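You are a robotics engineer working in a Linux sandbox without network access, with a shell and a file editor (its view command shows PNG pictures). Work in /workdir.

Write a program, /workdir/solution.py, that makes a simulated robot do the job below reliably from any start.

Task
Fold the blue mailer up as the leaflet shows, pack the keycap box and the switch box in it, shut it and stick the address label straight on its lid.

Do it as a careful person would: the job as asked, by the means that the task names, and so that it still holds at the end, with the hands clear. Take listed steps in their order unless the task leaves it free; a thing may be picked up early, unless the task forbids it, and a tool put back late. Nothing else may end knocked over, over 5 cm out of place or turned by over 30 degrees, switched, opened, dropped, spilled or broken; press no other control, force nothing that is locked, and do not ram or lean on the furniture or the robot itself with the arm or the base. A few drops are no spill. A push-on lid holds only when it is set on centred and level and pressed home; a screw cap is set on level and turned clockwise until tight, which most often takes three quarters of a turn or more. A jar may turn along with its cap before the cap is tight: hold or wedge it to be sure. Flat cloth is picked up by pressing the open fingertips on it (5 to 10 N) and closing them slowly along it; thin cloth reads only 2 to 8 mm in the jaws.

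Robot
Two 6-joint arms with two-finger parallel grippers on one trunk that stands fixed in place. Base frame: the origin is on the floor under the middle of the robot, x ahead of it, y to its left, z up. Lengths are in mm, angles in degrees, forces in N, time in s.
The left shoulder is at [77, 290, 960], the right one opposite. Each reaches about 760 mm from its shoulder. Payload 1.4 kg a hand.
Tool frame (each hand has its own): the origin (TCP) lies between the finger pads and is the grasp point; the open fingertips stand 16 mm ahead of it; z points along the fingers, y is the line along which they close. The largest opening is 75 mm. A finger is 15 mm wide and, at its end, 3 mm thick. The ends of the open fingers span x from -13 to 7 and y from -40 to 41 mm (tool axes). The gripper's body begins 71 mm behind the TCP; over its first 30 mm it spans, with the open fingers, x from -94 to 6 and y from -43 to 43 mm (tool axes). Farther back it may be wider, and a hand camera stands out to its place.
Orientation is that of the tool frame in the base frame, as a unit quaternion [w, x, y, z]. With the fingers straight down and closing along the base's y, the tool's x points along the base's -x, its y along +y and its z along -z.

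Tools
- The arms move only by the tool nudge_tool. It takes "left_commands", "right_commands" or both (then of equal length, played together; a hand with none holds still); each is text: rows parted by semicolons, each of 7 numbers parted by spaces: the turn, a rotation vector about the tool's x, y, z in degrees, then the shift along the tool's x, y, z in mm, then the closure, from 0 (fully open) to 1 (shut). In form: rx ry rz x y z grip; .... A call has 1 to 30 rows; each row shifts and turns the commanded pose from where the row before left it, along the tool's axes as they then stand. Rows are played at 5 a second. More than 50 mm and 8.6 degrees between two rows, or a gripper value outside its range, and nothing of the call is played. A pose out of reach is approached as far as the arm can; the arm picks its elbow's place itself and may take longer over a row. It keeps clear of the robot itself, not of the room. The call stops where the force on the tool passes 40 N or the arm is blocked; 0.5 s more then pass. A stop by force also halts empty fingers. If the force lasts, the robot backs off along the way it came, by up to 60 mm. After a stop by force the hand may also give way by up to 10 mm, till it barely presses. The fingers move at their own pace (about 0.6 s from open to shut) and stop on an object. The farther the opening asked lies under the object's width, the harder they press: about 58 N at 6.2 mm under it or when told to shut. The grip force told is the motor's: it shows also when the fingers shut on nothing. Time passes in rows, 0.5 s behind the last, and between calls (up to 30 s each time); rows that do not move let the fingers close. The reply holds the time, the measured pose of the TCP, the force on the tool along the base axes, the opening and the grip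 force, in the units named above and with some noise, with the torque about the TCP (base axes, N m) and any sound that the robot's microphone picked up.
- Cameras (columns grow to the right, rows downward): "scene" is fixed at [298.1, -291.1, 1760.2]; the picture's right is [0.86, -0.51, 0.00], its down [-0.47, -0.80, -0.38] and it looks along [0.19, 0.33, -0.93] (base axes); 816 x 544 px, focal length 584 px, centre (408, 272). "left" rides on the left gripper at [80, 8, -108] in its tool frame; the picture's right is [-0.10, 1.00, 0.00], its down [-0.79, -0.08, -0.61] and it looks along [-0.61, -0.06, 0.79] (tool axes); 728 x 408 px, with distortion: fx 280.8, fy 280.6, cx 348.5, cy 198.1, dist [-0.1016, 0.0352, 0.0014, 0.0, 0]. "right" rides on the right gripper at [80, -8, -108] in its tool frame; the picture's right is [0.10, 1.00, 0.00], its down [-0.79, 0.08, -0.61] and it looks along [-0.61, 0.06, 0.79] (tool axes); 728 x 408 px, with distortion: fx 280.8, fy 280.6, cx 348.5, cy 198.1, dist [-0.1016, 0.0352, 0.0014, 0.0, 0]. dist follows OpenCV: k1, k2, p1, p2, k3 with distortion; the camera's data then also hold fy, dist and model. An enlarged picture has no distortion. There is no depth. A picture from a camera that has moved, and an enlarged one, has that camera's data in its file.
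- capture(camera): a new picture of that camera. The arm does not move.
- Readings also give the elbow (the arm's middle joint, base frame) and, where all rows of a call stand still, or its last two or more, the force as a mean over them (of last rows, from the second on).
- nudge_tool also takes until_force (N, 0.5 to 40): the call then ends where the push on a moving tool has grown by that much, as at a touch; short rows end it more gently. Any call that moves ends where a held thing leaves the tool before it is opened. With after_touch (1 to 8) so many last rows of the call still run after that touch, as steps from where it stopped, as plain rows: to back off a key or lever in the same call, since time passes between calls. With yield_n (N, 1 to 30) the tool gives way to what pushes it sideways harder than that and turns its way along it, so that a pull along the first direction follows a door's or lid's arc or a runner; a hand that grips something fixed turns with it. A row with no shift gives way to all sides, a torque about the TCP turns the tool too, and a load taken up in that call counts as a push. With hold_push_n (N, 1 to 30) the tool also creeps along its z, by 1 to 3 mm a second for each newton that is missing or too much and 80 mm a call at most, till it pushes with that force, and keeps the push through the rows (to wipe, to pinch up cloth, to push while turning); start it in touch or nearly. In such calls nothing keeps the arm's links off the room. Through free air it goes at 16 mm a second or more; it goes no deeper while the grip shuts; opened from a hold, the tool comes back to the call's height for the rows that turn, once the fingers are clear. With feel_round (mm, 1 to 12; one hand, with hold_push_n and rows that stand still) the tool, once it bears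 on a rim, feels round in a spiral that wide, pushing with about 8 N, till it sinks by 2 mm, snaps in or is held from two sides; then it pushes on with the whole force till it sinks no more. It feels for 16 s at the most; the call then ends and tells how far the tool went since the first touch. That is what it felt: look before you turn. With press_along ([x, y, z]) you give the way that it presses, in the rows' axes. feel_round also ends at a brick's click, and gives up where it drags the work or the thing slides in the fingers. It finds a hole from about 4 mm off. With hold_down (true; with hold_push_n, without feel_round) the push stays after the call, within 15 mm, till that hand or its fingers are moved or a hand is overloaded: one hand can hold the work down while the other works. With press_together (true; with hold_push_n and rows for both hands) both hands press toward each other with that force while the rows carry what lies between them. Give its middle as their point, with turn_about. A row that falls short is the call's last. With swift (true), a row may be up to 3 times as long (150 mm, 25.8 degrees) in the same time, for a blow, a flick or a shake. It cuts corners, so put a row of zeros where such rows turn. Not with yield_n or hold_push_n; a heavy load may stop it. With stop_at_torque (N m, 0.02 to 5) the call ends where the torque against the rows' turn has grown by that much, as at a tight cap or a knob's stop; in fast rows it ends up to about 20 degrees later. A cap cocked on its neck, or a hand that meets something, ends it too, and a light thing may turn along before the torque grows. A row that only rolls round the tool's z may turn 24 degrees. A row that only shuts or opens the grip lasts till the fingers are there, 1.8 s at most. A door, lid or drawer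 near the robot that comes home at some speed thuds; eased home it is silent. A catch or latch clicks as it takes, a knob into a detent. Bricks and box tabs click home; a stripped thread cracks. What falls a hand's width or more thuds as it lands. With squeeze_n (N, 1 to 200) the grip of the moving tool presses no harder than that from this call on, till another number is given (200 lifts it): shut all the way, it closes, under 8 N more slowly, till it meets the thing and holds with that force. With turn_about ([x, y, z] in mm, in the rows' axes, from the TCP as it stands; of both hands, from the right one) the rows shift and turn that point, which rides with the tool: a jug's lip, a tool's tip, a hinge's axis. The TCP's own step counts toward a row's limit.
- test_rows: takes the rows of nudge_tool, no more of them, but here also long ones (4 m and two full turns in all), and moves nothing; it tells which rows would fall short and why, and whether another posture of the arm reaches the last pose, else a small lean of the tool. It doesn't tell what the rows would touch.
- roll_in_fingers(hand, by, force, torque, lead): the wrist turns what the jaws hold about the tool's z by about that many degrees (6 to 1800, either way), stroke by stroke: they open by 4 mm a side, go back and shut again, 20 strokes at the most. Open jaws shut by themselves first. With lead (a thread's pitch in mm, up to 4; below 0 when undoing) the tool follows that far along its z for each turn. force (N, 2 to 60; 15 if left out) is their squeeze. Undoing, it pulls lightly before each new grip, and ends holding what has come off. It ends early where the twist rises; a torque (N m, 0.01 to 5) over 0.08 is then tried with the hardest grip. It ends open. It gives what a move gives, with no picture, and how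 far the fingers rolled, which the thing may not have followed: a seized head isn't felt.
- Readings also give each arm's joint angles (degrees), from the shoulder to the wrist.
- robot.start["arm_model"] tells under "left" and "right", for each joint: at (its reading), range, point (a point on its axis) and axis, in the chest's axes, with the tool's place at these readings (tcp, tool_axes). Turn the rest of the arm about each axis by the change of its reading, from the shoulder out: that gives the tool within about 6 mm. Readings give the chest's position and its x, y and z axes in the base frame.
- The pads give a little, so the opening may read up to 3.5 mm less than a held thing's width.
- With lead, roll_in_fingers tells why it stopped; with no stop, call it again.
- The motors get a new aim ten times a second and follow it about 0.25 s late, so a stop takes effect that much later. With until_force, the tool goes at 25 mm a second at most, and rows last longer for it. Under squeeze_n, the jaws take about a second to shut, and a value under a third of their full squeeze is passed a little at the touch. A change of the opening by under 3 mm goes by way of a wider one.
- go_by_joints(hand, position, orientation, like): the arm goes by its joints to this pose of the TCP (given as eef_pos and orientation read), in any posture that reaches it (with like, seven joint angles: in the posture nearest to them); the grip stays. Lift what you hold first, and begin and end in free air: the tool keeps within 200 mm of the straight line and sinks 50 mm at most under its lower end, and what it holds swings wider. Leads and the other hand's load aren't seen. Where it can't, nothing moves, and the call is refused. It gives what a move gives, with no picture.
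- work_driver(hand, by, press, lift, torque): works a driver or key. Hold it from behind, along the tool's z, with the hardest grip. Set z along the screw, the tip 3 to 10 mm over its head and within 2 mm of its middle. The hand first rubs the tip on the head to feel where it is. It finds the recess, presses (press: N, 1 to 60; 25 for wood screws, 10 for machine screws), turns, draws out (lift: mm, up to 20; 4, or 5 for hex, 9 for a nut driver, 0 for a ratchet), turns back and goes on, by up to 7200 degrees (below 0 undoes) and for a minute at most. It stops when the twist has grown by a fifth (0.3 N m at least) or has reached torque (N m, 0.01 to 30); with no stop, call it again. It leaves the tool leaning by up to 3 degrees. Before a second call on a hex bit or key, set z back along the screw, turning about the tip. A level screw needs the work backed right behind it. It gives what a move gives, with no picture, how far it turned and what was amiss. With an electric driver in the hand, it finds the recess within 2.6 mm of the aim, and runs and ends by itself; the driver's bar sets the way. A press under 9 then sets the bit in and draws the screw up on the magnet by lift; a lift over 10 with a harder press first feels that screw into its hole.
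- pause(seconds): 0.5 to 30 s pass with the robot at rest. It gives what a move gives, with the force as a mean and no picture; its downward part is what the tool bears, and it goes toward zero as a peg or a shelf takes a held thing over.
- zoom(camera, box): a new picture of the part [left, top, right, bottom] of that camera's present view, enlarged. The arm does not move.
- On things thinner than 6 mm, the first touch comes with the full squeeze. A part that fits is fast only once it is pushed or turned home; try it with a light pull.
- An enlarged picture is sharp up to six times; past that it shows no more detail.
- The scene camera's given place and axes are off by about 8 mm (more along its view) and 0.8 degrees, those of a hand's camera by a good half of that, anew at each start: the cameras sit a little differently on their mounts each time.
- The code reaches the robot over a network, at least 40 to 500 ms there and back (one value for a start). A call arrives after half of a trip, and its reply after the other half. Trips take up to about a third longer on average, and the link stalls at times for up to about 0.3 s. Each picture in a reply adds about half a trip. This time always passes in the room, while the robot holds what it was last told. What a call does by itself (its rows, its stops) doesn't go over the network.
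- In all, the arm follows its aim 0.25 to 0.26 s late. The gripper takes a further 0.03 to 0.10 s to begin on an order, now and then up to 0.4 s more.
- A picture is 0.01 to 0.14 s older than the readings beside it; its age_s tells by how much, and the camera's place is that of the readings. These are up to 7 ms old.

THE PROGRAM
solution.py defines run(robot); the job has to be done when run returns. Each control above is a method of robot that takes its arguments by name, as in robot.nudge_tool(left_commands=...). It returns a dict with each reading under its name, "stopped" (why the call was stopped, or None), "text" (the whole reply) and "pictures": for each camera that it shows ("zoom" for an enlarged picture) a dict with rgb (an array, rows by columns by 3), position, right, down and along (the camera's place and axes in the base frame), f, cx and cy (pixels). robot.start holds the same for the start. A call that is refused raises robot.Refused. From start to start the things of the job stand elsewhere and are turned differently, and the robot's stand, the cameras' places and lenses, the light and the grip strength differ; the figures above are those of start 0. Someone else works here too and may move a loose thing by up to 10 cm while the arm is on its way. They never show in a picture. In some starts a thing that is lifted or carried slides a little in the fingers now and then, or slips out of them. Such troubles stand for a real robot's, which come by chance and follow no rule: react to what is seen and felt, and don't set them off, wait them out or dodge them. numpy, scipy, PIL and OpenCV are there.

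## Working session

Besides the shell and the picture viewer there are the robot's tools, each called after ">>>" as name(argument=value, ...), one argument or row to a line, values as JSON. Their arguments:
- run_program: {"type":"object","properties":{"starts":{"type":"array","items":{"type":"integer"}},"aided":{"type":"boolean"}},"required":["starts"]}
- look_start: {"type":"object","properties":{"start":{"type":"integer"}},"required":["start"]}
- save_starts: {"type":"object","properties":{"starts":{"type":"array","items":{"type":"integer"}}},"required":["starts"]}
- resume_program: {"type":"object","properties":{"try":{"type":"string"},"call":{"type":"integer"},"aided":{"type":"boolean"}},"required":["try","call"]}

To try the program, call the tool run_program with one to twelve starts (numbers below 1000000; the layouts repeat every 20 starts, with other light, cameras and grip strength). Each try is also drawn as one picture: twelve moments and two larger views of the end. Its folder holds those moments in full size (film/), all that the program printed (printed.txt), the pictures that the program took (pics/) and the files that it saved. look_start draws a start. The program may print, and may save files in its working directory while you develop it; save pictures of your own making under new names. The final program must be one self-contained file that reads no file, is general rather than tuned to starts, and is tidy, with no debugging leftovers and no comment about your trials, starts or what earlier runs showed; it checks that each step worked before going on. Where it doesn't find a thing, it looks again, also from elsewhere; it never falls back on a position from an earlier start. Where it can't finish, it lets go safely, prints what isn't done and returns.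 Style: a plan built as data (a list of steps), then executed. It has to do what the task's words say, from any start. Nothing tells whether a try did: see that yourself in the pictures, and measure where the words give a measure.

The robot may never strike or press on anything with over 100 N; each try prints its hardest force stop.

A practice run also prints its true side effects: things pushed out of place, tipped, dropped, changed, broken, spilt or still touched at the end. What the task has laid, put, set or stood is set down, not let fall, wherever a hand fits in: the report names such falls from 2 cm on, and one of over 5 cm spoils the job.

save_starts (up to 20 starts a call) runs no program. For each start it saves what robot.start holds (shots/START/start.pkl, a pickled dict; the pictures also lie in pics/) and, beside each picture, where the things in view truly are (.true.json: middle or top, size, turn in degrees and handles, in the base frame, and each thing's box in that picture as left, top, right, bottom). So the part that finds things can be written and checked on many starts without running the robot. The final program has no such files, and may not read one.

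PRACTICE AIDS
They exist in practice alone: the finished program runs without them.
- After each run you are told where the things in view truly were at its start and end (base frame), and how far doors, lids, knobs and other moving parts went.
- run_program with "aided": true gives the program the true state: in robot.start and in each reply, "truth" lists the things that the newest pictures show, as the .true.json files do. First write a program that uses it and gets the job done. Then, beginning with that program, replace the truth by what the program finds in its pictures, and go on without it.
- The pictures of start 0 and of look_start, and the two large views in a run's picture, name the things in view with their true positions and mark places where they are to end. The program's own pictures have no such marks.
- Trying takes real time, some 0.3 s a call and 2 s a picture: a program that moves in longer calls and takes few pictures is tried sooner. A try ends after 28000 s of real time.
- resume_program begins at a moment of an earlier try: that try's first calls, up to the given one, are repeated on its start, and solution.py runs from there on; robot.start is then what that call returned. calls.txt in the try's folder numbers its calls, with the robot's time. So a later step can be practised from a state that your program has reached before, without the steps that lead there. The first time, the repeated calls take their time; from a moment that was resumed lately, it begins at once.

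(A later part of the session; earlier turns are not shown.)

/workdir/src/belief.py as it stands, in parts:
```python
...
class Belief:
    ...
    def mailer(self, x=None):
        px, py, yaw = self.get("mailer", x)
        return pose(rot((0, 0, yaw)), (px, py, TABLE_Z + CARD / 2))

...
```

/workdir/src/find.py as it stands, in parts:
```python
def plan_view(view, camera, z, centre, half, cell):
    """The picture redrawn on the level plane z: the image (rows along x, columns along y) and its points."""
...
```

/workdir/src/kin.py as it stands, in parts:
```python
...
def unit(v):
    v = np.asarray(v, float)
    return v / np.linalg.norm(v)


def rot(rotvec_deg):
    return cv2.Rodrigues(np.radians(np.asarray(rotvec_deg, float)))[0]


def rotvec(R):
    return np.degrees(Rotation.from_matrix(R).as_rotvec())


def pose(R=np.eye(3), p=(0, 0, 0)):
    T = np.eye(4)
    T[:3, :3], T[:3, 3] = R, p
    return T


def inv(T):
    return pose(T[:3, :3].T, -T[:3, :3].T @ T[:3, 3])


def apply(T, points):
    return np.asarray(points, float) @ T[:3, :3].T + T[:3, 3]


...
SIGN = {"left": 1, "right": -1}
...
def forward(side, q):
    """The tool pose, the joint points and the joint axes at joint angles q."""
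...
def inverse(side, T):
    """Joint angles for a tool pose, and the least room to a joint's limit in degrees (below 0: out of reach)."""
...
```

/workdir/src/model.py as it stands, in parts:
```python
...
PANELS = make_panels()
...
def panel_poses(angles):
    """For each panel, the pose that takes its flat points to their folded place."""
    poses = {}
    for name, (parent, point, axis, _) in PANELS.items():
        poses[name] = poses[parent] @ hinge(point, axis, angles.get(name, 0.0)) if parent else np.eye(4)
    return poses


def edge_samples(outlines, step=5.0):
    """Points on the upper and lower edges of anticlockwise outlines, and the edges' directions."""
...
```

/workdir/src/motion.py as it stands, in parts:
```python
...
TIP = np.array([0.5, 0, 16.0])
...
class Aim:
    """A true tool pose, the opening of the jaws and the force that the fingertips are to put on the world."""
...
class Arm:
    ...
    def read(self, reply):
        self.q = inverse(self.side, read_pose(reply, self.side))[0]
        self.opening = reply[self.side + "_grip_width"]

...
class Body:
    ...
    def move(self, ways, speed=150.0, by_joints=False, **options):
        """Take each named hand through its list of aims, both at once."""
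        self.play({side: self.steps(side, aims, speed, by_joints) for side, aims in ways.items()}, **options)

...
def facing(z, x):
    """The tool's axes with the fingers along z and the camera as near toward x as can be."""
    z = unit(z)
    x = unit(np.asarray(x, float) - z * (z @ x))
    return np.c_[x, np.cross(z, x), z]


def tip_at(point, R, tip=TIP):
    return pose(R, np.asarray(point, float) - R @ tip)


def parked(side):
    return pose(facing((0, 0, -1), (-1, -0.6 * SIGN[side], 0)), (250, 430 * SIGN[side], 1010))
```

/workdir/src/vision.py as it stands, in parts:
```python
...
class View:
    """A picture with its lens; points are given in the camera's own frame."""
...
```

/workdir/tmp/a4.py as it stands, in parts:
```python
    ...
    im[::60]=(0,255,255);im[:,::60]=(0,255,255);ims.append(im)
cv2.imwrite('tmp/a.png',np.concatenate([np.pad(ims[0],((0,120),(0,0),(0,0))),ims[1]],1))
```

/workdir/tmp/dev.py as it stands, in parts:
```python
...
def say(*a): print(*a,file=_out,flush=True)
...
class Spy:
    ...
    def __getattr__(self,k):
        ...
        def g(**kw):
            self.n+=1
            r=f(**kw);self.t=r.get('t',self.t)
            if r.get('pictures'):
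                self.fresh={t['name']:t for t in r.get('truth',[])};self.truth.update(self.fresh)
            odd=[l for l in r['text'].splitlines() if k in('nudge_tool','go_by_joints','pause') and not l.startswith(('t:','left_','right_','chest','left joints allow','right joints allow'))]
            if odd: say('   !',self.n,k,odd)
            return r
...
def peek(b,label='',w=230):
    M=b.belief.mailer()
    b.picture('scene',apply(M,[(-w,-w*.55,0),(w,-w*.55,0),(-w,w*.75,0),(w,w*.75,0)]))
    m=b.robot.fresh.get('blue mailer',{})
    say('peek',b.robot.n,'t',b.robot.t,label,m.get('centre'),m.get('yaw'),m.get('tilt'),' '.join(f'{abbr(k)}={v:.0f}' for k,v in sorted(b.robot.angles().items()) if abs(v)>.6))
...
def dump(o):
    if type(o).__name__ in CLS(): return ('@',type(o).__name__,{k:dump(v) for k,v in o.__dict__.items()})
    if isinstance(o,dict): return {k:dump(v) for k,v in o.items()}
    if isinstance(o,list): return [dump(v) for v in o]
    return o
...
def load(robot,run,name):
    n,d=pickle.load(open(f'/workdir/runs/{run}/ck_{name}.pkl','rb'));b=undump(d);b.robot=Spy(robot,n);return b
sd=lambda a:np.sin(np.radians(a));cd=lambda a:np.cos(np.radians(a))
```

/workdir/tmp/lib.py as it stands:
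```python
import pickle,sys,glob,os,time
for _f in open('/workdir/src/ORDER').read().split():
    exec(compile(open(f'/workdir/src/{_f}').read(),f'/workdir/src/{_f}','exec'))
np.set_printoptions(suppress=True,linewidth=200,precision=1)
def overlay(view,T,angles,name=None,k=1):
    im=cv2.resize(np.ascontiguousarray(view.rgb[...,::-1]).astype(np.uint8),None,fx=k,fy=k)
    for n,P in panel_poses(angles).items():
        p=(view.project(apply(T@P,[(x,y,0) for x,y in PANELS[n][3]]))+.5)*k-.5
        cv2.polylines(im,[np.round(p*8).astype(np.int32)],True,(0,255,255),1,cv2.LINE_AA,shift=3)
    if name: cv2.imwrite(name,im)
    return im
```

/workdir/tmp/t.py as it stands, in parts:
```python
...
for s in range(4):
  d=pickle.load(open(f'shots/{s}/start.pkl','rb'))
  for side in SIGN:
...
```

>>> resume_program(
  try="010_start10",
  call=63,
  aided=true,
)

```text
start 10: the program ran to its end; ended at 169 s after 18 calls; force stops 0; side effects: post box is still touched; picture: runs/011_start10/film.png
truly, at the start (base frame, mm): blue mailer middle [302.0, 50.0, 741.0], turned -88.0 degrees; keycap box middle [575.0, 260.0, 748.0], turned -105.0 degrees; blue mailer inside top [306.0, 50.0, 743.0], turned -88.0 degrees; switch box middle [386.0, -183.0, 748.0], turned -41.0 degrees; address label middle [466.0, -133.0, 815.0], turned -86.0 degrees; blue mailer left back ear middle [377.0, 151.0, 741.0], turned to 0.0 degrees (shut 90.0, open 0.0); blue mailer left wall top middle [298.0, 191.0, 741.0], turned to -0.0 degrees (shut 90.0, open 0.0); blue mailer left outer wall middle [299.0, 159.0, 741.0], turned to -0.0 degrees (shut 90.0, open 0.0); blue mailer left inner wall middle [297.0, 222.0, 741.0], turned to -0.0 degrees (shut 90.0, open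 0.0); blue mailer right inner wall middle [307.0, -121.0, 741.0], turned to -0.0 degrees (shut 90.0, open 0.0); blue mailer right wall top middle [306.0, -90.0, 741.0], turned to -0.0 degrees (shut 90.0, open 0.0); label feeder middle [509.0, -130.0, 777.0], turned -86.0 degrees; blue mailer left lid wing middle [456.0, 145.0, 741.0], turned to 0.0 degrees (shut 90.0, open 0.0); blue mailer right outer wall middle [305.0, -59.0, 741.0], turned to -0.0 degrees (shut 90.0, open 0.0); blue mailer right back ear middle [383.0, -46.0, 741.0], turned to 0.0 degrees (shut 90.0, open 0.0); blue mailer left front ear middle [222.0, 147.0, 741.0], turned to -0.0 degrees (shut 90.0, open 0.0)
truly, at the end (base frame, mm): blue mailer middle [304.0, 50.0, 742.0], turned -88.0 degrees; keycap box middle [575.0, 260.0, 748.0], turned -105.0 degrees; blue mailer inside top [308.0, 50.0, 743.0], turned -88.0 degrees; switch box middle [386.0, -183.0, 748.0], turned -41.0 degrees; address label middle [466.0, -133.0, 815.0], turned -86.0 degrees; blue mailer right outer wall middle [308.0, -59.0, 742.0], turned to 0.6 degrees (shut 90.0, open 0.0); blue mailer left wall top middle [301.0, 136.0, 802.0], turned to 15.0 degrees (shut 90.0, open 0.0); blue mailer left outer wall middle [301.0, 133.0, 771.0], turned to 83.9 degrees (shut 90.0, open 0.0); blue mailer left inner wall middle [301.0, 130.0, 833.0], turned to 2.9 degrees (shut 90.0, open 0.0); blue mailer right wall top middle [309.0, -91.0, 742.0], turned to -0.0 degrees (shut 90.0, open 0.0); blue mailer right back ear middle [385.0, -46.0, 742.0], turned to 0.5 degrees (shut 90.0, open 0.0); blue mailer left back ear middle [378.0, 152.0, 742.0], turned to 0.0 degrees (shut 90.0, open 0.0); blue mailer right inner wall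 middle [311.0, -121.0, 742.0], turned to -0.0 degrees (shut 90.0, open 0.0); blue mailer right front ear middle [230.0, -51.0, 742.0], turned to 0.5 degrees (shut 90.0, open 0.0); blue mailer back wall middle [383.0, 53.0, 742.0], turned to 0.1 degrees (shut 90.0, open 0.0); blue mailer left front ear middle [223.0, 146.0, 742.0], turned to 0.0 degrees (shut 90.0, open 0.0)
truly, parts that move: blue mailer left back ear turns from 90 (shut) to 0 (open) degrees: 0 at the start, 0 to 0 on the way, 0 at the end; blue mailer left wall top turns from 90 (shut) to 0 (open) degrees: -0 at the start, -0 to 29.8 on the way, 15 at the end; blue mailer left outer wall turns from 90 (shut) to 0 (open) degrees: -0 at the start, -0 to 142.5 on the way, 83.9 at the end; blue mailer left inner wall turns from 90 (shut) to 0 (open) degrees: -0 at the start, -0 to 15.5 on the way, 2.9 at the end; blue mailer right inner wall turns from 90 (shut) to 0 (open) degrees: -0 at the start, -0 to -0 on the way, -0 at the end; blue mailer right wall top turns from 90 (shut) to 0 (open) degrees: -0 at the start, -0 to -0 on the way, -0 at the end; blue mailer left lid wing turns from 90 (shut) to 0 (open) degrees: 0 at the start, 0 to 0 on the way, 0 at the end; blue mailer right outer wall turns from 90 (shut) to 0 (open) degrees: -0 at the start, -0 to 0.6 on the way, 0.6 at the end
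```

```bash
cd /workdir && ./last 8 4 350
```

```text
runs/011_start10
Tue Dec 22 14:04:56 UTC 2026
peek 66 t 130.0  [304.0, 50.0, 742.0] -88.0 0 LI=3 LO=126 LT=15
peek 69 t 143.1 released after hold [304.0, 50.0, 742.0] -88.0 0 LI=3 LO=74 LT=15
   left  aim [-42.5  20.   25.1] is [-47.9  18.2  28.3] lag [ 0.7  1.5 -0.7 -1.9  0.   0.7] F [-5.7 -6.8  6.3] w 0.0
peek 71 t 147.7  [304.0, 50.0, 741.0] -88.0 0 LI=3 LO=140 LT=15
peek 73 t 151.2 released [304.0, 50.0, 742.0] -88.0 0 LI=3 LO=80 LT=15
   left  aim [-36.2  20.   10.8] is [-46.   18.5  26.8] lag [ 1.6  3.8 -0.3 -5.1  0.3  1.3] F [-10.4  -4.5  15.7] w 0.0
peek 75 t 156.2  [304.0, 50.0, 741.0] -88.0 0 LI=3 LO=142 LT=15
peek 77 t 159.6 released [304.0, 50.0, 742.0] -88.0 0 LI=3 LO=82 LT=15
   left  aim [-35.  20.   3.] is [-46.7  17.1  24.7] lag [ 1.8  5.8  0.8 -6.8  3.1  0.7] F [-11.1  -3.3  27.7] w 0.0
peek 79 t 164.9  [304.0, 50.0, 741.0] -88.0 0 LI=3 LO=142 LT=15
peek 81 t 168.4 released [304.0, 50.0, 742.0] -88.0 0 LI=3 LO=84 LT=15
CHECKPOINT x call 81 t 168.4
```

```bash
cd /workdir && cat > tmp/e8.py <<'EOF'

def run(robot):
    b=load(robot,'010_start10','x');B=b.belief;M=B.mailer()
    def at(p,z,x,f=(0,0,0),w=0):
        R=facing(z,x)
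        return Aim(M@tip_at(p,R,TIP+(0,-np.sign(R[2,1])*w/2,0)),w,M[:3,:3]@np.array(f,float))
    hz,hx=(-.7,.2,-1),(1,-.3,0);rx=(0,-1,0)
    b.move({'right':[at((45,0,10),hz,hx),at((72,25,10),hz,hx),at((72,25,1),hz,hx),at((72,25,1),hz,hx,(0,0,-15))]},100)
    A=lambda x,h,f=(0,0,0),tau=58,w=20:at((-x,20,h),(sd(tau),0,-cd(tau)),rx,np.multiply(f,(-1,1,1)),w)
    arc=lambda a,r=45,tau=50,F=0:A(80+r*cd(a)+3*sd(a),r*sd(a)-3*cd(a),tau=tau,w=0,f=(-F*sd(a),0,F*cd(a)))
    b.move({'left':[arc(45,65)]},100)
    for t in (5,10,20,30):
        b.move({'left':[arc(x,tau=45) for x in range(60,151,15)]},200);peek(b)
        b.robot.pause(seconds=t)
        b.move({'left':[arc(130),arc(90),arc(55,50)]},200);peek(b,'released')
    b.robot.pause(seconds=30);peek(b,'later')
EOF
./mk tmp/e8.py
```

```text
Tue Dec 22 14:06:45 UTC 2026
```

>>> resume_program(
  try="010_start10",
  call=63,
  aided=true,
)

```text
start 10: the program ran to its end; ended at 247 s after 24 calls; force stops 0; side effects: post box is still touched; picture: runs/012_start10/film.png
truly, at the start (base frame, mm): blue mailer middle [302.0, 50.0, 741.0], turned -88.0 degrees; keycap box middle [575.0, 260.0, 748.0], turned -105.0 degrees; blue mailer inside top [306.0, 50.0, 743.0], turned -88.0 degrees; switch box middle [386.0, -183.0, 748.0], turned -41.0 degrees; address label middle [466.0, -133.0, 815.0], turned -86.0 degrees; blue mailer left back ear middle [377.0, 151.0, 741.0], turned to 0.0 degrees (shut 90.0, open 0.0); blue mailer left wall top middle [298.0, 191.0, 741.0], turned to -0.0 degrees (shut 90.0, open 0.0); blue mailer left outer wall middle [299.0, 159.0, 741.0], turned to -0.0 degrees (shut 90.0, open 0.0); blue mailer left inner wall middle [297.0, 222.0, 741.0], turned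 to -0.0 degrees (shut 90.0, open 0.0); blue mailer right inner wall middle [307.0, -121.0, 741.0], turned to -0.0 degrees (shut 90.0, open 0.0); blue mailer right wall top middle [306.0, -90.0, 741.0], turned to -0.0 degrees (shut 90.0, open 0.0); label feeder middle [509.0, -130.0, 777.0], turned -86.0 degrees; blue mailer left lid wing middle [456.0, 145.0, 741.0], turned to 0.0 degrees (shut 90.0, open 0.0); blue mailer right outer wall middle [305.0, -59.0, 741.0], turned to -0.0 degrees (shut 90.0, open 0.0); blue mailer right back ear middle [383.0, -46.0, 741.0], turned to 0.0 degrees (shut 90.0, open 0.0); blue mailer left front ear middle [222.0, 147.0, 741.0], turned to -0.0 degrees (shut 90.0, open 0.0)
truly, at the end (base frame, mm): blue mailer middle [304.0, 50.0, 742.0], turned -88.0 degrees; keycap box middle [575.0, 260.0, 748.0], turned -105.0 degrees; blue mailer inside top [308.0, 50.0, 743.0], turned -88.0 degrees; switch box middle [386.0, -183.0, 748.0], turned -41.0 degrees; address label middle [466.0, -133.0, 815.0], turned -86.0 degrees; blue mailer right outer wall middle [308.0, -59.0, 742.0], turned to 0.8 degrees (shut 90.0, open 0.0); blue mailer left wall top middle [301.0, 136.0, 802.0], turned to 14.9 degrees (shut 90.0, open 0.0); blue mailer left outer wall middle [301.0, 133.0, 771.0], turned to 83.8 degrees (shut 90.0, open 0.0); blue mailer left inner wall middle [301.0, 129.0, 833.0], turned to 2.9 degrees (shut 90.0, open 0.0); blue mailer right wall top middle [309.0, -91.0, 742.0], turned to -0.0 degrees (shut 90.0, open 0.0); blue mailer right back ear middle [385.0, -46.0, 742.0], turned to 0.6 degrees (shut 90.0, open 0.0); blue mailer left back ear middle [378.0, 152.0, 742.0], turned to 0.0 degrees (shut 90.0, open 0.0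); blue mailer right inner wall middle [310.0, -122.0, 742.0], turned to -0.0 degrees (shut 90.0, open 0.0); blue mailer right front ear middle [230.0, -52.0, 742.0], turned to 0.6 degrees (shut 90.0, open 0.0); blue mailer back wall middle [383.0, 53.0, 742.0], turned to 0.0 degrees (shut 90.0, open 0.0); blue mailer left front ear middle [223.0, 146.0, 742.0], turned to -0.0 degrees (shut 90.0, open 0.0)
truly, parts that move: blue mailer left back ear turns from 90 (shut) to 0 (open) degrees: 0 at the start, 0 to 0 on the way, 0 at the end; blue mailer left wall top turns from 90 (shut) to 0 (open) degrees: -0 at the start, -0 to 15 on the way, 14.9 at the end; blue mailer left outer wall turns from 90 (shut) to 0 (open) degrees: -0 at the start, -0 to 140.6 on the way, 83.8 at the end; blue mailer left inner wall turns from 90 (shut) to 0 (open) degrees: -0 at the start, -0 to 2.9 on the way, 2.9 at the end; blue mailer right inner wall turns from 90 (shut) to 0 (open) degrees: -0 at the start, -0 to -0 on the way, -0 at the end; blue mailer right wall top turns from 90 (shut) to 0 (open) degrees: -0 at the start, -0 to -0 on the way, -0 at the end; blue mailer left lid wing turns from 90 (shut) to 0 (open) degrees: 0 at the start, 0 to 0 on the way, 0 at the end; blue mailer right outer wall turns from 90 (shut) to 0 (open) degrees: -0 at the start, -0 to 0.9 on the way, 0.8 at the end
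```

```bash
cd /workdir && ./last 8 4 350
```

```text
runs/012_start10
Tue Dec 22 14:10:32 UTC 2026
peek 67 t 130.5  [304.0, 51.0, 741.0] -88.0 0 LI=3 LO=140 LT=15 RBE=1 RO=1
peek 70 t 138.2 released [304.0, 51.0, 742.0] -88.0 0 LI=3 LO=82 LT=15 RBE=1 RO=1
peek 72 t 141.0  [304.0, 51.0, 741.0] -88.0 0 LI=3 LO=141 LT=15 RBE=1 RO=1
peek 75 t 153.9 released [304.0, 50.0, 742.0] -88.0 0 LI=3 LO=84 LT=15 RBE=1 RO=1
peek 77 t 156.7  [304.0, 50.0, 741.0] -88.0 0 LI=3 LO=141 LT=15 RBE=1 RO=1
peek 80 t 179.4 released [304.0, 50.0, 742.0] -88.0 0 LI=3 LO=84 LT=15 RBE=1 RO=1
peek 82 t 182.1  [304.0, 50.0, 741.0] -88.0 0 LI=3 LO=140 LT=15 RBE=1 RO=1
peek 85 t 214.9 released [304.0, 50.0, 742.0] -88.0 0 LI=3 LO=84 LT=15 RO=1
peek 87 t 246.4 later [304.0, 50.0, 742.0] -88.0 0 LI=3 LO=84 LT=15 RO=1
```

```bash
cd /workdir && cat > tmp/a6.py <<'EOF'
exec(open('/workdir/tmp/lib.py').read())
import json
ims=[]
for s in range(20):
    st=pickle.load(open(f'shots/{s}/start.pkl','rb'));v=View(st['pictures']['scene'])
    im,P=plan_view(v,v.told,740,(480,20),(400,480),2.4)
    im=np.ascontiguousarray((255*(im[::-1,::-1,::-1]/255)**.8).astype(np.uint8))
    px=lambda x,y:(int((500-y)/2.4),int((880-x)/2.4))
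    for x in (200,400,600): cv2.line(im,px(x,500),px(x,470),(0,0,255),1)
    cv2.drawMarker(im,px(360,0),(0,0,255),0,12)
    cv2.putText(im,str(s),(5,20),0,.7,(0,255,255),2)
    ims.append(im)
cv2.imwrite('tmp/a.png',np.vstack([np.hstack(ims[i:i+5]) for i in range(0,20,5)]))
EOF
python3 tmp/a6.py; python3 -c "
import json
for t in json.load(open('/workdir/shots/10/pics/000_scene.true.json'))['things'][:7]: print(t)
" | cut -c1-330
```

```text
{'name': 'blue mailer', 'centre': [302.0, 50.0, 741.0], 'size': [160.0, 101.0, 3.0], 'yaw': -88.0, 'tilt': 0, 'foot_top_z': [740.0, 743.0], 'box': [349, 280, 449, 356]}
{'name': 'keycap box', 'centre': [575.0, 260.0, 748.0], 'size': [46.0, 86.0, 17.0], 'yaw': -105.0, 'tilt': 0, 'foot_top_z': [740.0, 757.0]}
{'name': 'blue mailer inside', 'top': [306.0, 50.0, 743.0], 'size': [116.0, 74.0], 'yaw': -88.0}
{'name': 'switch box', 'centre': [386.0, -183.0, 748.0], 'size': [42.0, 76.0, 17.0], 'yaw': -41.0, 'tilt': 0, 'foot_top_z': [740.0, 757.0], 'box': [487, 226, 534, 265]}
{'name': 'address label', 'centre': [466.0, -133.0, 815.0], 'size': [56.0, 80.0, 0.0], 'yaw': -86.0, 'tilt': 0, 'foot_top_z': [815.0, 816.0], 'box': [456, 175, 496, 224]}
{'name': 'blue mailer left back ear', 'centre': [377.0, 151.0, 741.0], 'handles': [[372.0, 168.0, 741.0]], 'moves': 'turns', 'axis': [1.0, 0.03, 0.0], 'pivot': [380.0, 130.0, 741.0], 'now': 0.0, 'shut_open': [90.0, 0.0], 'box': [322, 274, 351, 306]}
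{'name': 'blue mailer left wall top', 'centre': [298.0, 191.0, 741.0], 'moves': 'turns', 'axis': [1.0, 0.03, 0.0], 'pivot': [298.0, 188.0, 741.0], 'now': -0.0, 'shut_open': [90.0, 0.0], 'box': [316, 311, 331, 364]}
```

View /workdir/tmp/a.png

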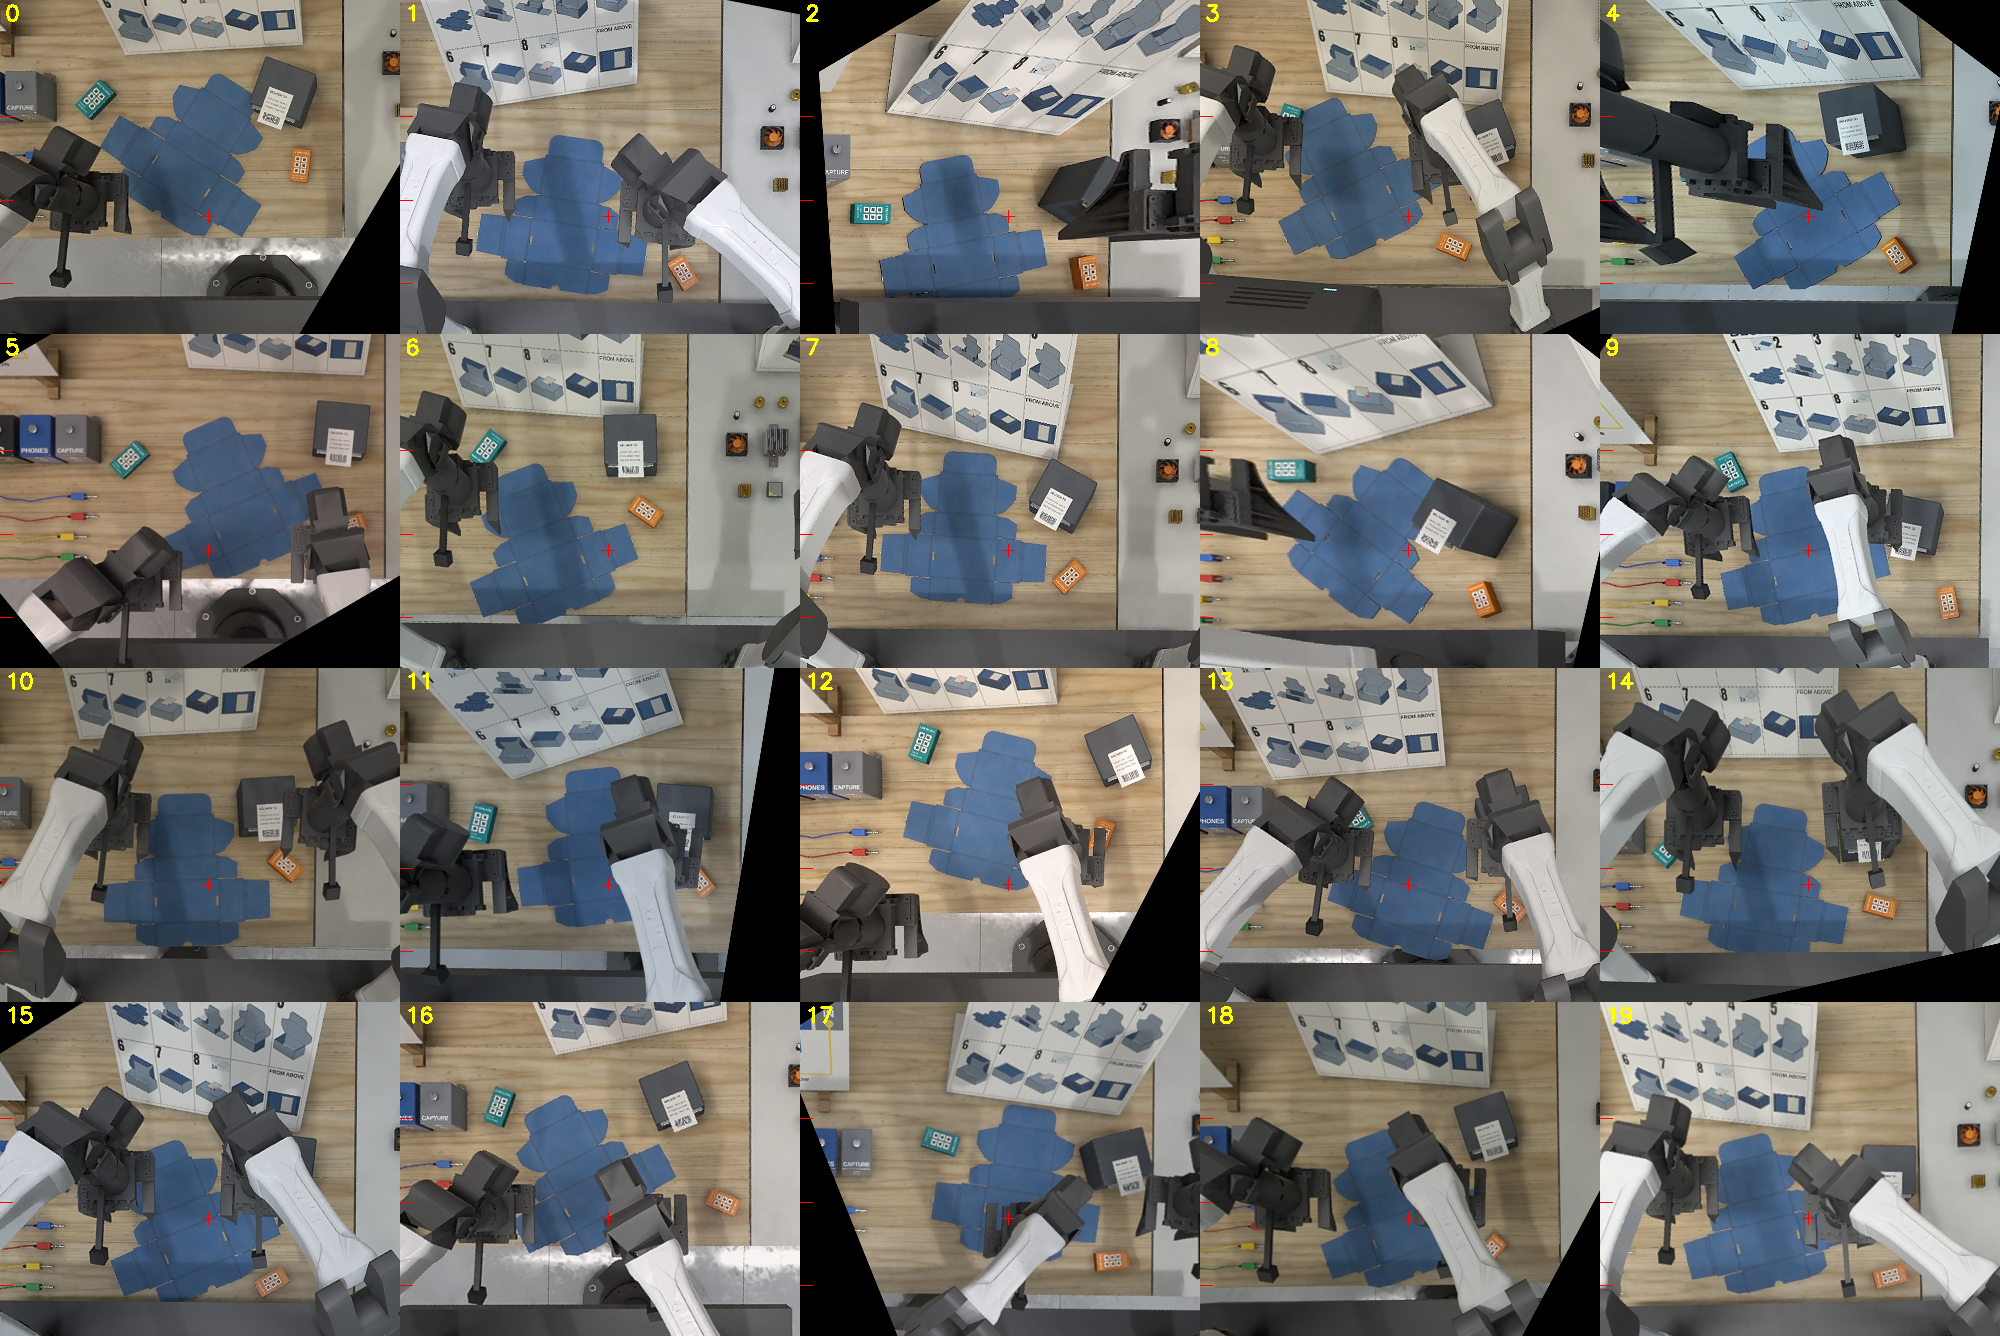

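```bash
cd /workdir && cat > tmp/e8.py <<'EOF'

def run(robot):
    b=load(robot,'010_start10','x');B=b.belief;M=B.mailer()
    def at(p,z,x,f=(0,0,0),w=0):
        R=facing(z,x)
        return Aim(M@tip_at(p,R,TIP+(0,-np.sign(R[2,1])*w/2,0)),w,M[:3,:3]@np.array(f,float))
    hz,hx=(-.7,.2,-1),(1,-.3,0);rx=(0,-1,0)
    A=lambda x,h,f=(0,0,0),tau=10,w=0:at((-x,20,h),(sd(tau),0,-cd(tau)),rx,np.multiply(f,(-1,1,1)),w)
    b.move({'left':[A(190,100,tau=30),A(150,140),A(90,135),A(90,100)]},200)
    arc=lambda a,r=100:A(80+r*cd(a)-3*sd(a),r*sd(a)+3*cd(a))
    b.move({'left':[arc(a) for a in (70,55,40,25)]},100);peek(b)
    b.move({'left':[arc(a) for a in (10,0)]},100);peek(b)
    b.move({'left':[A(150,10),A(125,2),A(125,1,(0,0,-8))]},100);peek(b)
    b.robot.pause(seconds=10)
    b.move({'left':[A(140,20),A(170,40),A(150,140)]},100);peek(b,'released')
    # map the robot's body
    b.move({'right':[at((45,0,60),hz,hx),Aim(parked('right'))]},300,True)
    a=b.arms['left'];rng=np.random.default_rng(0);out=[]
    for k in range(40):
        z=unit((rng.uniform(-.1,1.5),rng.uniform(-1.2,.6),-1));R=facing(z,(-1,0,0))@rot((0,0,rng.uniform(-100,100)))
        T0=tip_at((420,rng.uniform(0,200),rng.choice([742,742,790,830])),R)
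        if inverse('left',T0)[1]<5: continue
        D=inv(a.told)@T0;d=R.T@(-10,0,0)
        rows=[[*rotvec(D[:3,:3]),*D[:3,3],1]]+[[0,0,0,*d,1]]*29
        t=b.robot.test_rows(left_commands='; '.join(' '.join(f'{v:.3f}' for v in r) for r in rows))['text']
        out.append((T0,t))
        if len(out)<4: say(t[:600])
    pickle.dump(out,open('body.pkl','wb'))
EOF
./mk tmp/e8.py
```

```text
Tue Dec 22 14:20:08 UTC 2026
```

>>> resume_program(
  try="010_start10",
  call=63,
  aided=true,
)

```text
start 10: the program ran to its end; ended at 164 s after 45 calls; force stops 0; side effects: none; picture: runs/013_start10/film.png
truly, at the start (base frame, mm): blue mailer middle [302.0, 50.0, 741.0], turned -88.0 degrees; keycap box middle [575.0, 260.0, 748.0], turned -105.0 degrees; blue mailer inside top [306.0, 50.0, 743.0], turned -88.0 degrees; switch box middle [386.0, -183.0, 748.0], turned -41.0 degrees; address label middle [466.0, -133.0, 815.0], turned -86.0 degrees; blue mailer left back ear middle [377.0, 151.0, 741.0], turned to 0.0 degrees (shut 90.0, open 0.0); blue mailer left wall top middle [298.0, 191.0, 741.0], turned to -0.0 degrees (shut 90.0, open 0.0); blue mailer left outer wall middle [299.0, 159.0, 741.0], turned to -0.0 degrees (shut 90.0, open 0.0); blue mailer left inner wall middle [297.0, 222.0, 741.0], turned to -0.0 degrees (shut 90.0, open 0.0); blue mailer right inner wall middle [307.0, -121.0, 741.0], turned to -0.0 degrees (shut 90.0, open 0.0); blue mailer right wall top middle [306.0, -90.0, 741.0], turned to -0.0 degrees (shut 90.0, open 0.0); label feeder middle [509.0, -130.0, 777.0], turned -86.0 degrees; blue mailer left lid wing middle [456.0, 145.0, 741.0], turned to 0.0 degrees (shut 90.0, open 0.0); blue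 mailer right outer wall middle [305.0, -59.0, 741.0], turned to -0.0 degrees (shut 90.0, open 0.0); blue mailer right back ear middle [383.0, -46.0, 741.0], turned to 0.0 degrees (shut 90.0, open 0.0); blue mailer left front ear middle [222.0, 147.0, 741.0], turned to -0.0 degrees (shut 90.0, open 0.0)
truly, at the end (base frame, mm): blue mailer middle [301.0, 48.0, 742.0], turned -88.0 degrees; keycap box middle [575.0, 260.0, 748.0], turned -105.0 degrees; blue mailer inside top [305.0, 49.0, 743.0], turned -88.0 degrees; switch box middle [386.0, -183.0, 748.0], turned -41.0 degrees; address label middle [466.0, -133.0, 815.0], turned -86.0 degrees; blue mailer left inner wall middle [295.0, 214.0, 773.0], turned to 1.0 degrees (shut 90.0, open 0.0); blue mailer left wall top middle [296.0, 187.0, 759.0], turned to 11.2 degrees (shut 90.0, open 0.0); blue mailer left outer wall middle [297.0, 156.0, 749.0], turned to 16.0 degrees (shut 90.0, open 0.0); blue mailer left back ear middle [375.0, 150.0, 742.0], turned to 0.0 degrees (shut 90.0, open 0.0); blue mailer left front ear middle [220.0, 145.0, 742.0], turned to 0.0 degrees (shut 90.0, open 0.0); blue mailer left lid wing middle [454.0, 143.0, 742.0], turned to -0.0 degrees (shut 90.0, open 0.0); blue mailer back wall middle [380.0, 51.0, 742.0], turned to -0.0 degrees (shut 90.0, open 0.0); blue mailer front wall middle [222.0, 46.0, 742.0], turned to 0.1 degrees (shut 90.0, open 0.0); blue mailer lid middle [457.0, 53.0, 742.0], turned to -0.0 degrees (shut 90.0, open 0.0); blue mailer tuck flap middle [530.0, 56.0, 742.0], turned to 0.0 degrees (shut 90.0, open 0.0); blue mailer right back ear middle [381.0, -48.0, 742.0], turned to 0.0 degrees (shut 90.0, open 0.0)
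truly, parts that move: blue mailer left back ear turns from 90 (shut) to 0 (open) degrees: 0 at the start, 0 to 0 on the way, 0 at the end; blue mailer left wall top turns from 90 (shut) to 0 (open) degrees: -0 at the start, -0 to 15 on the way, 11.2 at the end; blue mailer left outer wall turns from 90 (shut) to 0 (open) degrees: -0 at the start, -0.1 to 65.4 on the way, 16 at the end; blue mailer left inner wall turns from 90 (shut) to 0 (open) degrees: -0 at the start, -1.3 to 2.9 on the way, 1 at the end; blue mailer right inner wall turns from 90 (shut) to 0 (open) degrees: -0 at the start, -0 to -0 on the way, -0 at the end; blue mailer right wall top turns from 90 (shut) to 0 (open) degrees: -0 at the start, -0 to -0 on the way, -0 at the end; blue mailer left lid wing turns from 90 (shut) to 0 (open) degrees: 0 at the start, 0 to 0 on the way, -0 at the end; blue mailer right outer wall turns from 90 (shut) to 0 (open) degrees: -0 at the start, -0 to 0.1 on the way, 0.1 at the end
```

```bash
cd /workdir && ./last 8 4 350; tail -3 runs/013*/log.txt
```

```text
runs/013_start10
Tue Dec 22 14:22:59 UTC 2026
peek 66 t 128.8  [303.0, 51.0, 741.0] -88.0 0 LI=1 LO=21 LT=11
peek 68 t 130.7  [303.0, 51.0, 741.0] -88.0 0 LI=-1 LT=5
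peek 70 t 133.2  [303.0, 51.0, 741.0] -88.0 0 LI=1 LT=11
peek 73 t 147.5 released [303.0, 51.0, 741.0] -88.0 0 LI=1 LO=15 LT=11
left hand would fall short: row 12, 13, 14, 15, 16, 17, 18, 19, 20, 21, 22, 23, 24, 25, 26, 27, 28, 29, 30 (row 12: the arm would meet the robot's body; short by 10.0 mm and 0.0 degrees; no clear posture reaches the last
left hand would fall short: row 10, 11, 12, 13, 14, 15, 16, 17, 18, 19, 20, 21, 22, 23, 24, 25, 26, 27, 28, 29, 30 (row 10: joint 6 at its end (1 is at the shoulder); short by 5.0 mm and 0.0 degrees; no clear posture rea
left hand would fall short: row 16, 17, 18, 19, 20, 21, 22, 23, 24, 25, 26, 27, 28, 29, 30 (row 16: the arm would meet the robot's body; short by 11.0 mm and 0.0 degrees; no clear posture reaches the last pose from here)
left hand would fall short: row 12, 13, 14, 15, 16, 17, 18, 19, 20, 21, 22, 23, 24, 25, 26, 27, 28, 29, 30 (row 12: the arm would meet the robot's body; short by 10.0 mm and 0.0 degrees; no clear posture reaches the last pose from here)
left hand would fall short: row 10, 11, 12, 13, 14, 15, 16, 17, 18, 19, 20, 21, 22, 23, 24, 25, 26, 27, 28, 29, 30 (row 10: joint 6 at its end (1 is at the shoulder); short by 5.0 mm and 0.0 degrees; no clear posture reaches the last pose from here)
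left hand would fall short: row 16, 17, 18, 19, 20, 21, 22, 23, 24, 25, 26, 27, 28, 29, 30 (row 16: the arm would meet the robot's body; short by 11.0 mm and 0.0 degrees; no clear posture reaches the last pose from here)
```

```bash
cd /workdir && cat > tmp/geo2.py <<'EOF'
exec(open('/workdir/tmp/lib.py').read())
from scipy.spatial import ConvexHull,cKDTree
sd=lambda a:np.sin(np.radians(a));cd=lambda a:np.cos(np.radians(a))
FING=[(0,-5,2),(10,-14,3.6),(28,-30,6.5),(46,-46,14.5),(60,-62,21),(68,-92,23.5),(76,-92,23.5)]
def boxp(x,y,d): return np.array([(a,b,16-c) for a in x for b in y for c in d],float)
import functools
@functools.lru_cache(None)
def pieces(w):
    out=[]
    for s in(-1,1):
        for a,b in zip(FING,FING[1:]):
            out.append((f'f{s}d{b[0]}',np.array([(x,s*(w/2+y),16-d) for d,x0,t in(a,b) for x in(x0,6) for y in(0,t)])))
    out+=[('body',boxp((-94,6),(-43,43),(76,117))),('cyl',boxp((-73,-15),(-29,29),(117,212))),('stalk',boxp((0,80),(-10,10),(112,128))),('cam',boxp((68,94),(-20,20),(112,138)))]
    return [(n,p,np.unique(ConvexHull(p).equations.round(5),axis=0)) for n,p in out]
def sdf(T,w,P):
    L=apply(inv(T),P);best=(1e9,'',None)
    for n,p,e in pieces(round(w)):
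        d=(L@e[:,:3].T+e[:,3]).max(1);i=d.argmin()
        if d[i]<best[0]: best=(d[i],n,P[i])
    return best
def grid(outline,st=2.):
    o=np.array(outline,np.float32);lo,hi=o.min(0),o.max(0)
    g=[(x,y,0) for x in np.arange(lo[0],hi[0],st) for y in np.arange(lo[1],hi[1],st) if cv2.pointPolygonTest(o,(float(x),float(y)),False)>=0]
    return np.r_[g,edge_samples([outline],1.)[0][::2]*(1,1,0)]
GRID={n:grid(p[3]) for n,p in PANELS.items()}
def gaps(T,w,angles,lim=8):
    out={}
    for n,P in panel_poses(angles).items():
        d,pc,p=sdf(T,w,apply(P,GRID[n]))
        if d-1.45<lim: out[n]=(round(d-1.45,1),pc,p.round().astype(int).tolist())
    z,n=min((apply(T,p)[:,2].min()+1.45,n) for n,p,e in pieces(round(w)))
    if z<lim: out['table']=(round(z,1),n)
    return out
EOF
cat > tmp/a7.py <<'EOF'
exec(open('/workdir/tmp/geo2.py').read())
import re
for T0,t in pickle.load(open('runs/013_start10/body.pkl','rb')):
    m=re.search(r'\(row (\d+): ([^;]*);',t)
    if not m or 'body' not in m[2]: print(m and m[0][:50]);continue
    k=int(m[1]);T=pose(p=(-10*(k-1.5),0,0))@T0
    q=inverse('left',T)[0];_,at,_=forward('left',q)
    r=[]
    for n,p,e in pieces(0):
        P=apply(T,p);P=np.concatenate([a+(b-a)*np.linspace(0,1,9)[:,None] for a in P for b in P]);d=np.hypot(np.maximum(P[:,0]-130,0),np.maximum(P[:,2]-890,0))+np.minimum(0,np.maximum(P[:,0]-130,P[:,2]-890));r.append((round(d.min()),n,P[d.argmin()].round().tolist()))
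    print(k,min(r),at[4].round(),at[3].round())
EOF
python3 tmp/a7.py
```

```text
12 (27, 'cam', [157.0, 164.0, 842.0]) [187.  91. 966.] [ 163.  131. 1024.]
(row 10: joint 6 at its end (1 is at the shoulder)
16 (-5, 'cyl', [125.0, 191.0, 871.0]) [172. 176. 883.] [131. 221. 927.]
11 (32, 'cam', [162.0, 184.0, 829.0]) [231. 232. 949.] [ 185.  250. 1004.]
11 (26, 'cyl', [149.0, 101.0, 907.0]) [196. 111. 924.] [168. 149. 981.]
17 (25, 'cam', [155.0, 38.0, 866.0]) [288.  40. 927.] [ 288.   40. 1001.]
19 (0, 'cyl', [130.0, -49.0, 888.0]) [150. -28. 918.] [154. -42. 990.]
22 (-27, 'cam', [89.0, 54.0, 863.0]) [180. 126. 968.] [ 167.  145. 1038.]
15 (-9, 'cam', [121.0, 51.0, 751.0]) [182.  99. 876.] [151. 150. 919.]
15 (30, 'cam', [160.0, 124.0, 835.0]) [170.  64. 969.] [ 146.  115. 1016.]
15 (22, 'cam', [152.0, 231.0, 862.0]) [271. 292. 922.] [240. 293. 989.]
24 (3, 'cam', [133.0, 2.0, 875.0]) [220. 131. 890.] [204. 148. 960.]
13 (24, 'cam', [154.0, 105.0, 863.0]) [232. 113. 986.] [ 195.  153. 1037.]
17 (3, 'cam', [133.0, 273.0, 885.0]) [244. 304. 974.] [ 213.  303. 1041.]
25 (-21, 'cam', [50.0, 42.0, 869.0]) [138.   1. 991.] [ 144.  -22. 1061.]
10 (37, 'cam', [167.0, 155.0, 799.0]) [216.  91. 922.] [196. 117. 988.]
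15 (22, 'cam', [152.0, 167.0, 800.0]) [203.  86. 911.] [182. 117. 974.]
(row 14: joint 6 at its end (1 is at the shoulder)
9 (27, 'cyl', [157.0, 183.0, 868.0]) [201. 158. 861.] [174. 185. 925.]
(row 10: joint 3 at its end (1 is at the shoulder)
(row 10: joint 4 at its end (1 is at the shoulder)
26 (7, 'body', [137.0, 243.0, 892.0]) [ 161.  237. 1010.] [ 138.  251. 1079.]
27 (12, 'cam', [105.0, 150.0, 902.0]) [223. 155. 966.] [ 232.  147. 1039.]
11 (15, 'cyl', [145.0, 100.0, 847.0]) [193. 105. 863.] [164. 147. 916.]
11 (35, 'cam', [165.0, 45.0, 840.0]) [249.   6. 954.] [ 241.   19. 1026.]
20 (-34, 'cam', [95.0, 196.0, 856.0]) [184. 126. 958.] [ 179.  132. 1032.]
16 (5, 'cyl', [135.0, 23.0, 889.0]) [175.   8. 900.] [165.  34. 968.]
(row 8: joint 6 at its end (1 is at the shoulder);
10 (47, 'cam', [177.0, 39.0, 794.0]) [253. 157. 835.] [202. 195. 872.]
13 (24, 'cam', [154.0, 259.0, 851.0]) [220. 260. 981.] [ 168.  273. 1032.]
(row 9: joint 4 at its end (1 is at the shoulder);
24 (-15, 'body', [115.0, 16.0, 872.0]) [124. -53. 960.] [ 129.  -81. 1028.]
13 (9, 'cam', [139.0, 48.0, 751.0]) [194.  13. 882.] [188.  25. 955.]
18 (2, 'cyl', [131.0, 31.0, 892.0]) [139.  45. 934.] [ 144.   30. 1006.]
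```

```bash
cd /workdir && cat > src/strokes.py <<'EOF'


# ---------------------------------------------------------------- strokes, in the mailer's frame
# They are written for the mailer's right half; hand() mirrors them for the left one.

def sin(degrees):
    return np.sin(np.radians(degrees))


def cos(degrees):
    return np.cos(np.radians(degrees))


def hand(side, point, stance, opening=0.0, finger=0, force=(0, 0, 0)):
    """The aim that puts a fingertip on a point.

    stance: where the camera points (0 to the front, 90 outward), the tilt toward finger +1, the lean toward the camera.
    """
    azimuth, tilt, lean = stance
    mirror = np.array([-SIGN[side], 1, 1])
    camera, across, up = np.array([[sin(azimuth), -cos(azimuth), 0], [cos(azimuth), sin(azimuth), 0], [0, 0, 1]])
    tilted, closing = up * cos(tilt) + across * sin(tilt), across * cos(tilt) - up * sin(tilt)
    R = facing(-(tilted * cos(lean) + camera * sin(lean)) * mirror, (camera * cos(lean) - tilted * sin(lean)) * mirror)
    return Aim(tip_at((point - closing * finger * opening / 2) * mirror, R), opening, force * mirror)


def on(panel, u, v, angles, off=0.0):
    """Where a point of the flat blank comes to lie; off is its distance from the panel's middle, toward the outer face."""
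    return apply(panel_poses(angles)[panel], (u, v, -off))
EOF
echo "kin.py model.py vision.py find.py belief.py motion.py strokes.py" > src/ORDER
cat >> tmp/dev.py <<'EOF'
def go(b,speed=150,by_joints=False,**ways):
    M=b.belief.mailer()
    b.move({s:[Aim(M@a.T,a.opening,M[:3,:3]@a.force) for a in w] for s,w in ways.items()},speed,by_joints)
EOF
cat >> tmp/geo2.py <<'EOF'
def Mp(x,y,yaw): return pose(rot((0,0,yaw)),(x,y,741.45))
POSES=[Mp(330,0,-90),Mp(330,120,-90),Mp(385,0,-90),Mp(385,120,-90)]
@functools.lru_cache(None)
def cloud(w):
    P=np.concatenate([a+(b-a)*np.linspace(0,1,5)[:,None] for n,p,e in pieces(w) for a in p for b in p])
    return np.unique(P.round(),axis=0)
def armcloud(side,T,w):
    q=inverse(side,T)[0];_,at,ax=forward(side,q)
    ball=np.array([unit(v) for v in np.random.default_rng(0).normal(size=(40,3))])
    return np.concatenate([apply(T,cloud(round(w)))]+[at[3]+(at[2]-at[3])*t+ball*42 for t in np.linspace(0,1,8)]+[at[3]+(at[4]-at[3])*t+ball*42 for t in (.5,1)])
def check(side,a,angles={},other=None,poses=POSES,lim=5):
    ms=[inverse(side,M@a.T) for M in poses];bd=[];aa=[]
    for M in poses:
        P=armcloud(side,M@a.T,a.opening);bd.append(np.maximum(P[:,0]-175,P[:,2]-900).min())
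        if other is not None: aa.append(cKDTree(P).query(armcloud('left' if side=='right' else 'right',M@other.T,other.opening))[0].min())
    print(side[0],apply(a.T,TIP).round().astype(int),'ik',np.int32([m[1] for m in ms]),'q456',np.int32(ms[0][0][3:]),'body',int(min(bd)),'arms',int(min(aa)) if aa else '',' '.join(f'{k}:{v[0]}{v[1]}' for k,v in gaps(a.T,a.opening,angles,lim).items()))
EOF
cat > tmp/a8.py <<'EOF'
exec(open('/workdir/tmp/geo2.py').read())
H=hand('right',(55,15,1),(70,0,35));check('right',H)
print('front')
for a,r,w,t in[(0,58,30,-15),(15,58,30,-15),(45,55,30,-15),(90,46,30,-15),(120,46,30,-10),(140,46,30,-5)]:
    check('left',hand('left',on('front',40,-50.5-r,{'front':a},2),(90,t,25),w,-1),{'front':a},H)
print('tuck')
H2=hand('right',(50,125,1),(30,20,40));check('right',H2,{'front':84,'tuck':140})
for a in (0,45,90,120):
    check('left',hand('left',on('tuck',52,230,{'tuck':a},2),(0,52,15),75,1),{'front':84,'tuck':a},H2)
print('pull')
H3=hand('right',(125,-20,1),(20,35,0));check('right',H3,{'front':84,'back':140})
for a,t in[(0,125),(30,95),(60,65),(90,35),(120,15),(140,5),(84,10)]:
    A={'front':84,'back':a,'tuck':t}
    check('left',hand('left',on('tuck',25,225,A),(90,90-a-t,20),3),A,H3)
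EOF
python3 tmp/a8.py
```

```text
r [55 15  1] ik [42 63 55 72] q456 [-10  70 -30] body 75 arms  floor:-2.0f-1d10 table:-0.7f-1d10
front
l [-40 -94   2] ik [27  6 35 17] q456 [-15  89 -33] body -18 arms 61 front:0.4f-1d10 table:-3.3f-1d10
l [-40 -93  17] ik [28  7 36 18] q456 [-10  89 -33] body -14 arms 60 front:0.8f-1d10
l [-40 -76  41] ik [31 13 40 23] q456 [ -2  87 -36] body 2 arms 44 front:-0.5f-1d10
l [-40 -38  50] ik [38 21 47 32] q456 [  1  84 -41] body 37 arms 17 front:-0.1f-1d10
l [-40 -14  43] ik [45 30 56 43] q456 [  7  79 -44] body 67 arms 10 front:-0.8f-1d10
l [-40  -2  32] ik [51 37 64 48] q456 [ 11  74 -46] body 86 arms 8 front:-1.3f-1d10
tuck
r [ 50 125   1] ik [57 68 67 57] q456 [-18  71   8] body 111 arms  lid:-2.3f1d10 table:-1.6f-1d10
l [-29 230  28] ik [45 38 14 16] q456 [ 7 47 35] body 116 arms 100 tuck:-2.5f1d10 table:-3.0f1d10
l [-29 224  46] ik [45 38 20 21] q456 [ 8 47 35] body 114 arms 89 tuck:-3.1f1d28
l [-29 207  55] ik [45 38 31 32] q456 [ 5 47 36] body 127 arms 75 tuck:-3.2f1d28
l [-29 194  52] ik [46 38 39 38] q456 [ 2 48 36] body 139 arms 69 tuck:-3.5f1d28
pull
r [125 -20   1] ik [53 54 50 53] q456 [27 55 -5] body 63 arms  right outer:-1.5f-1d10 right top:3.9f-1d10 table:1.3f-1d10
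l [-25 193  17] ik [56 44 53 42] q456 [ -7  92 -61] body 116 arms 69 tuck:0.0f-1d10
l [-25 172  94] ik [57 45 54 43] q456 [  3  93 -60] body 133 arms 88 tuck:0.0f-1d10
l [-25 116 150] ik [61 47 57 45] q456 [ 11  96 -56] body 127 arms 126 tuck:0.0f1d10
l [-25  39 171] ik [54 36 62 45] q456 [ 14 102 -48] body 88 arms 137 tuck:0.0f-1d10
l [-25 -41 148] ik [35 14 39 19] q456 [  0 119 -40] body 21 arms 163 tuck:0.0f-1d10
l [-25 -84 111] ik [26  0 27  1] q456 [-16 136 -35] body -28 arms 168 tuck:0.0f1d28
l [-25  65 174] ik [32 32 25 27] q456 [ 55  76 -50] body 167 arms 132 tuck:0.0f1d10
```

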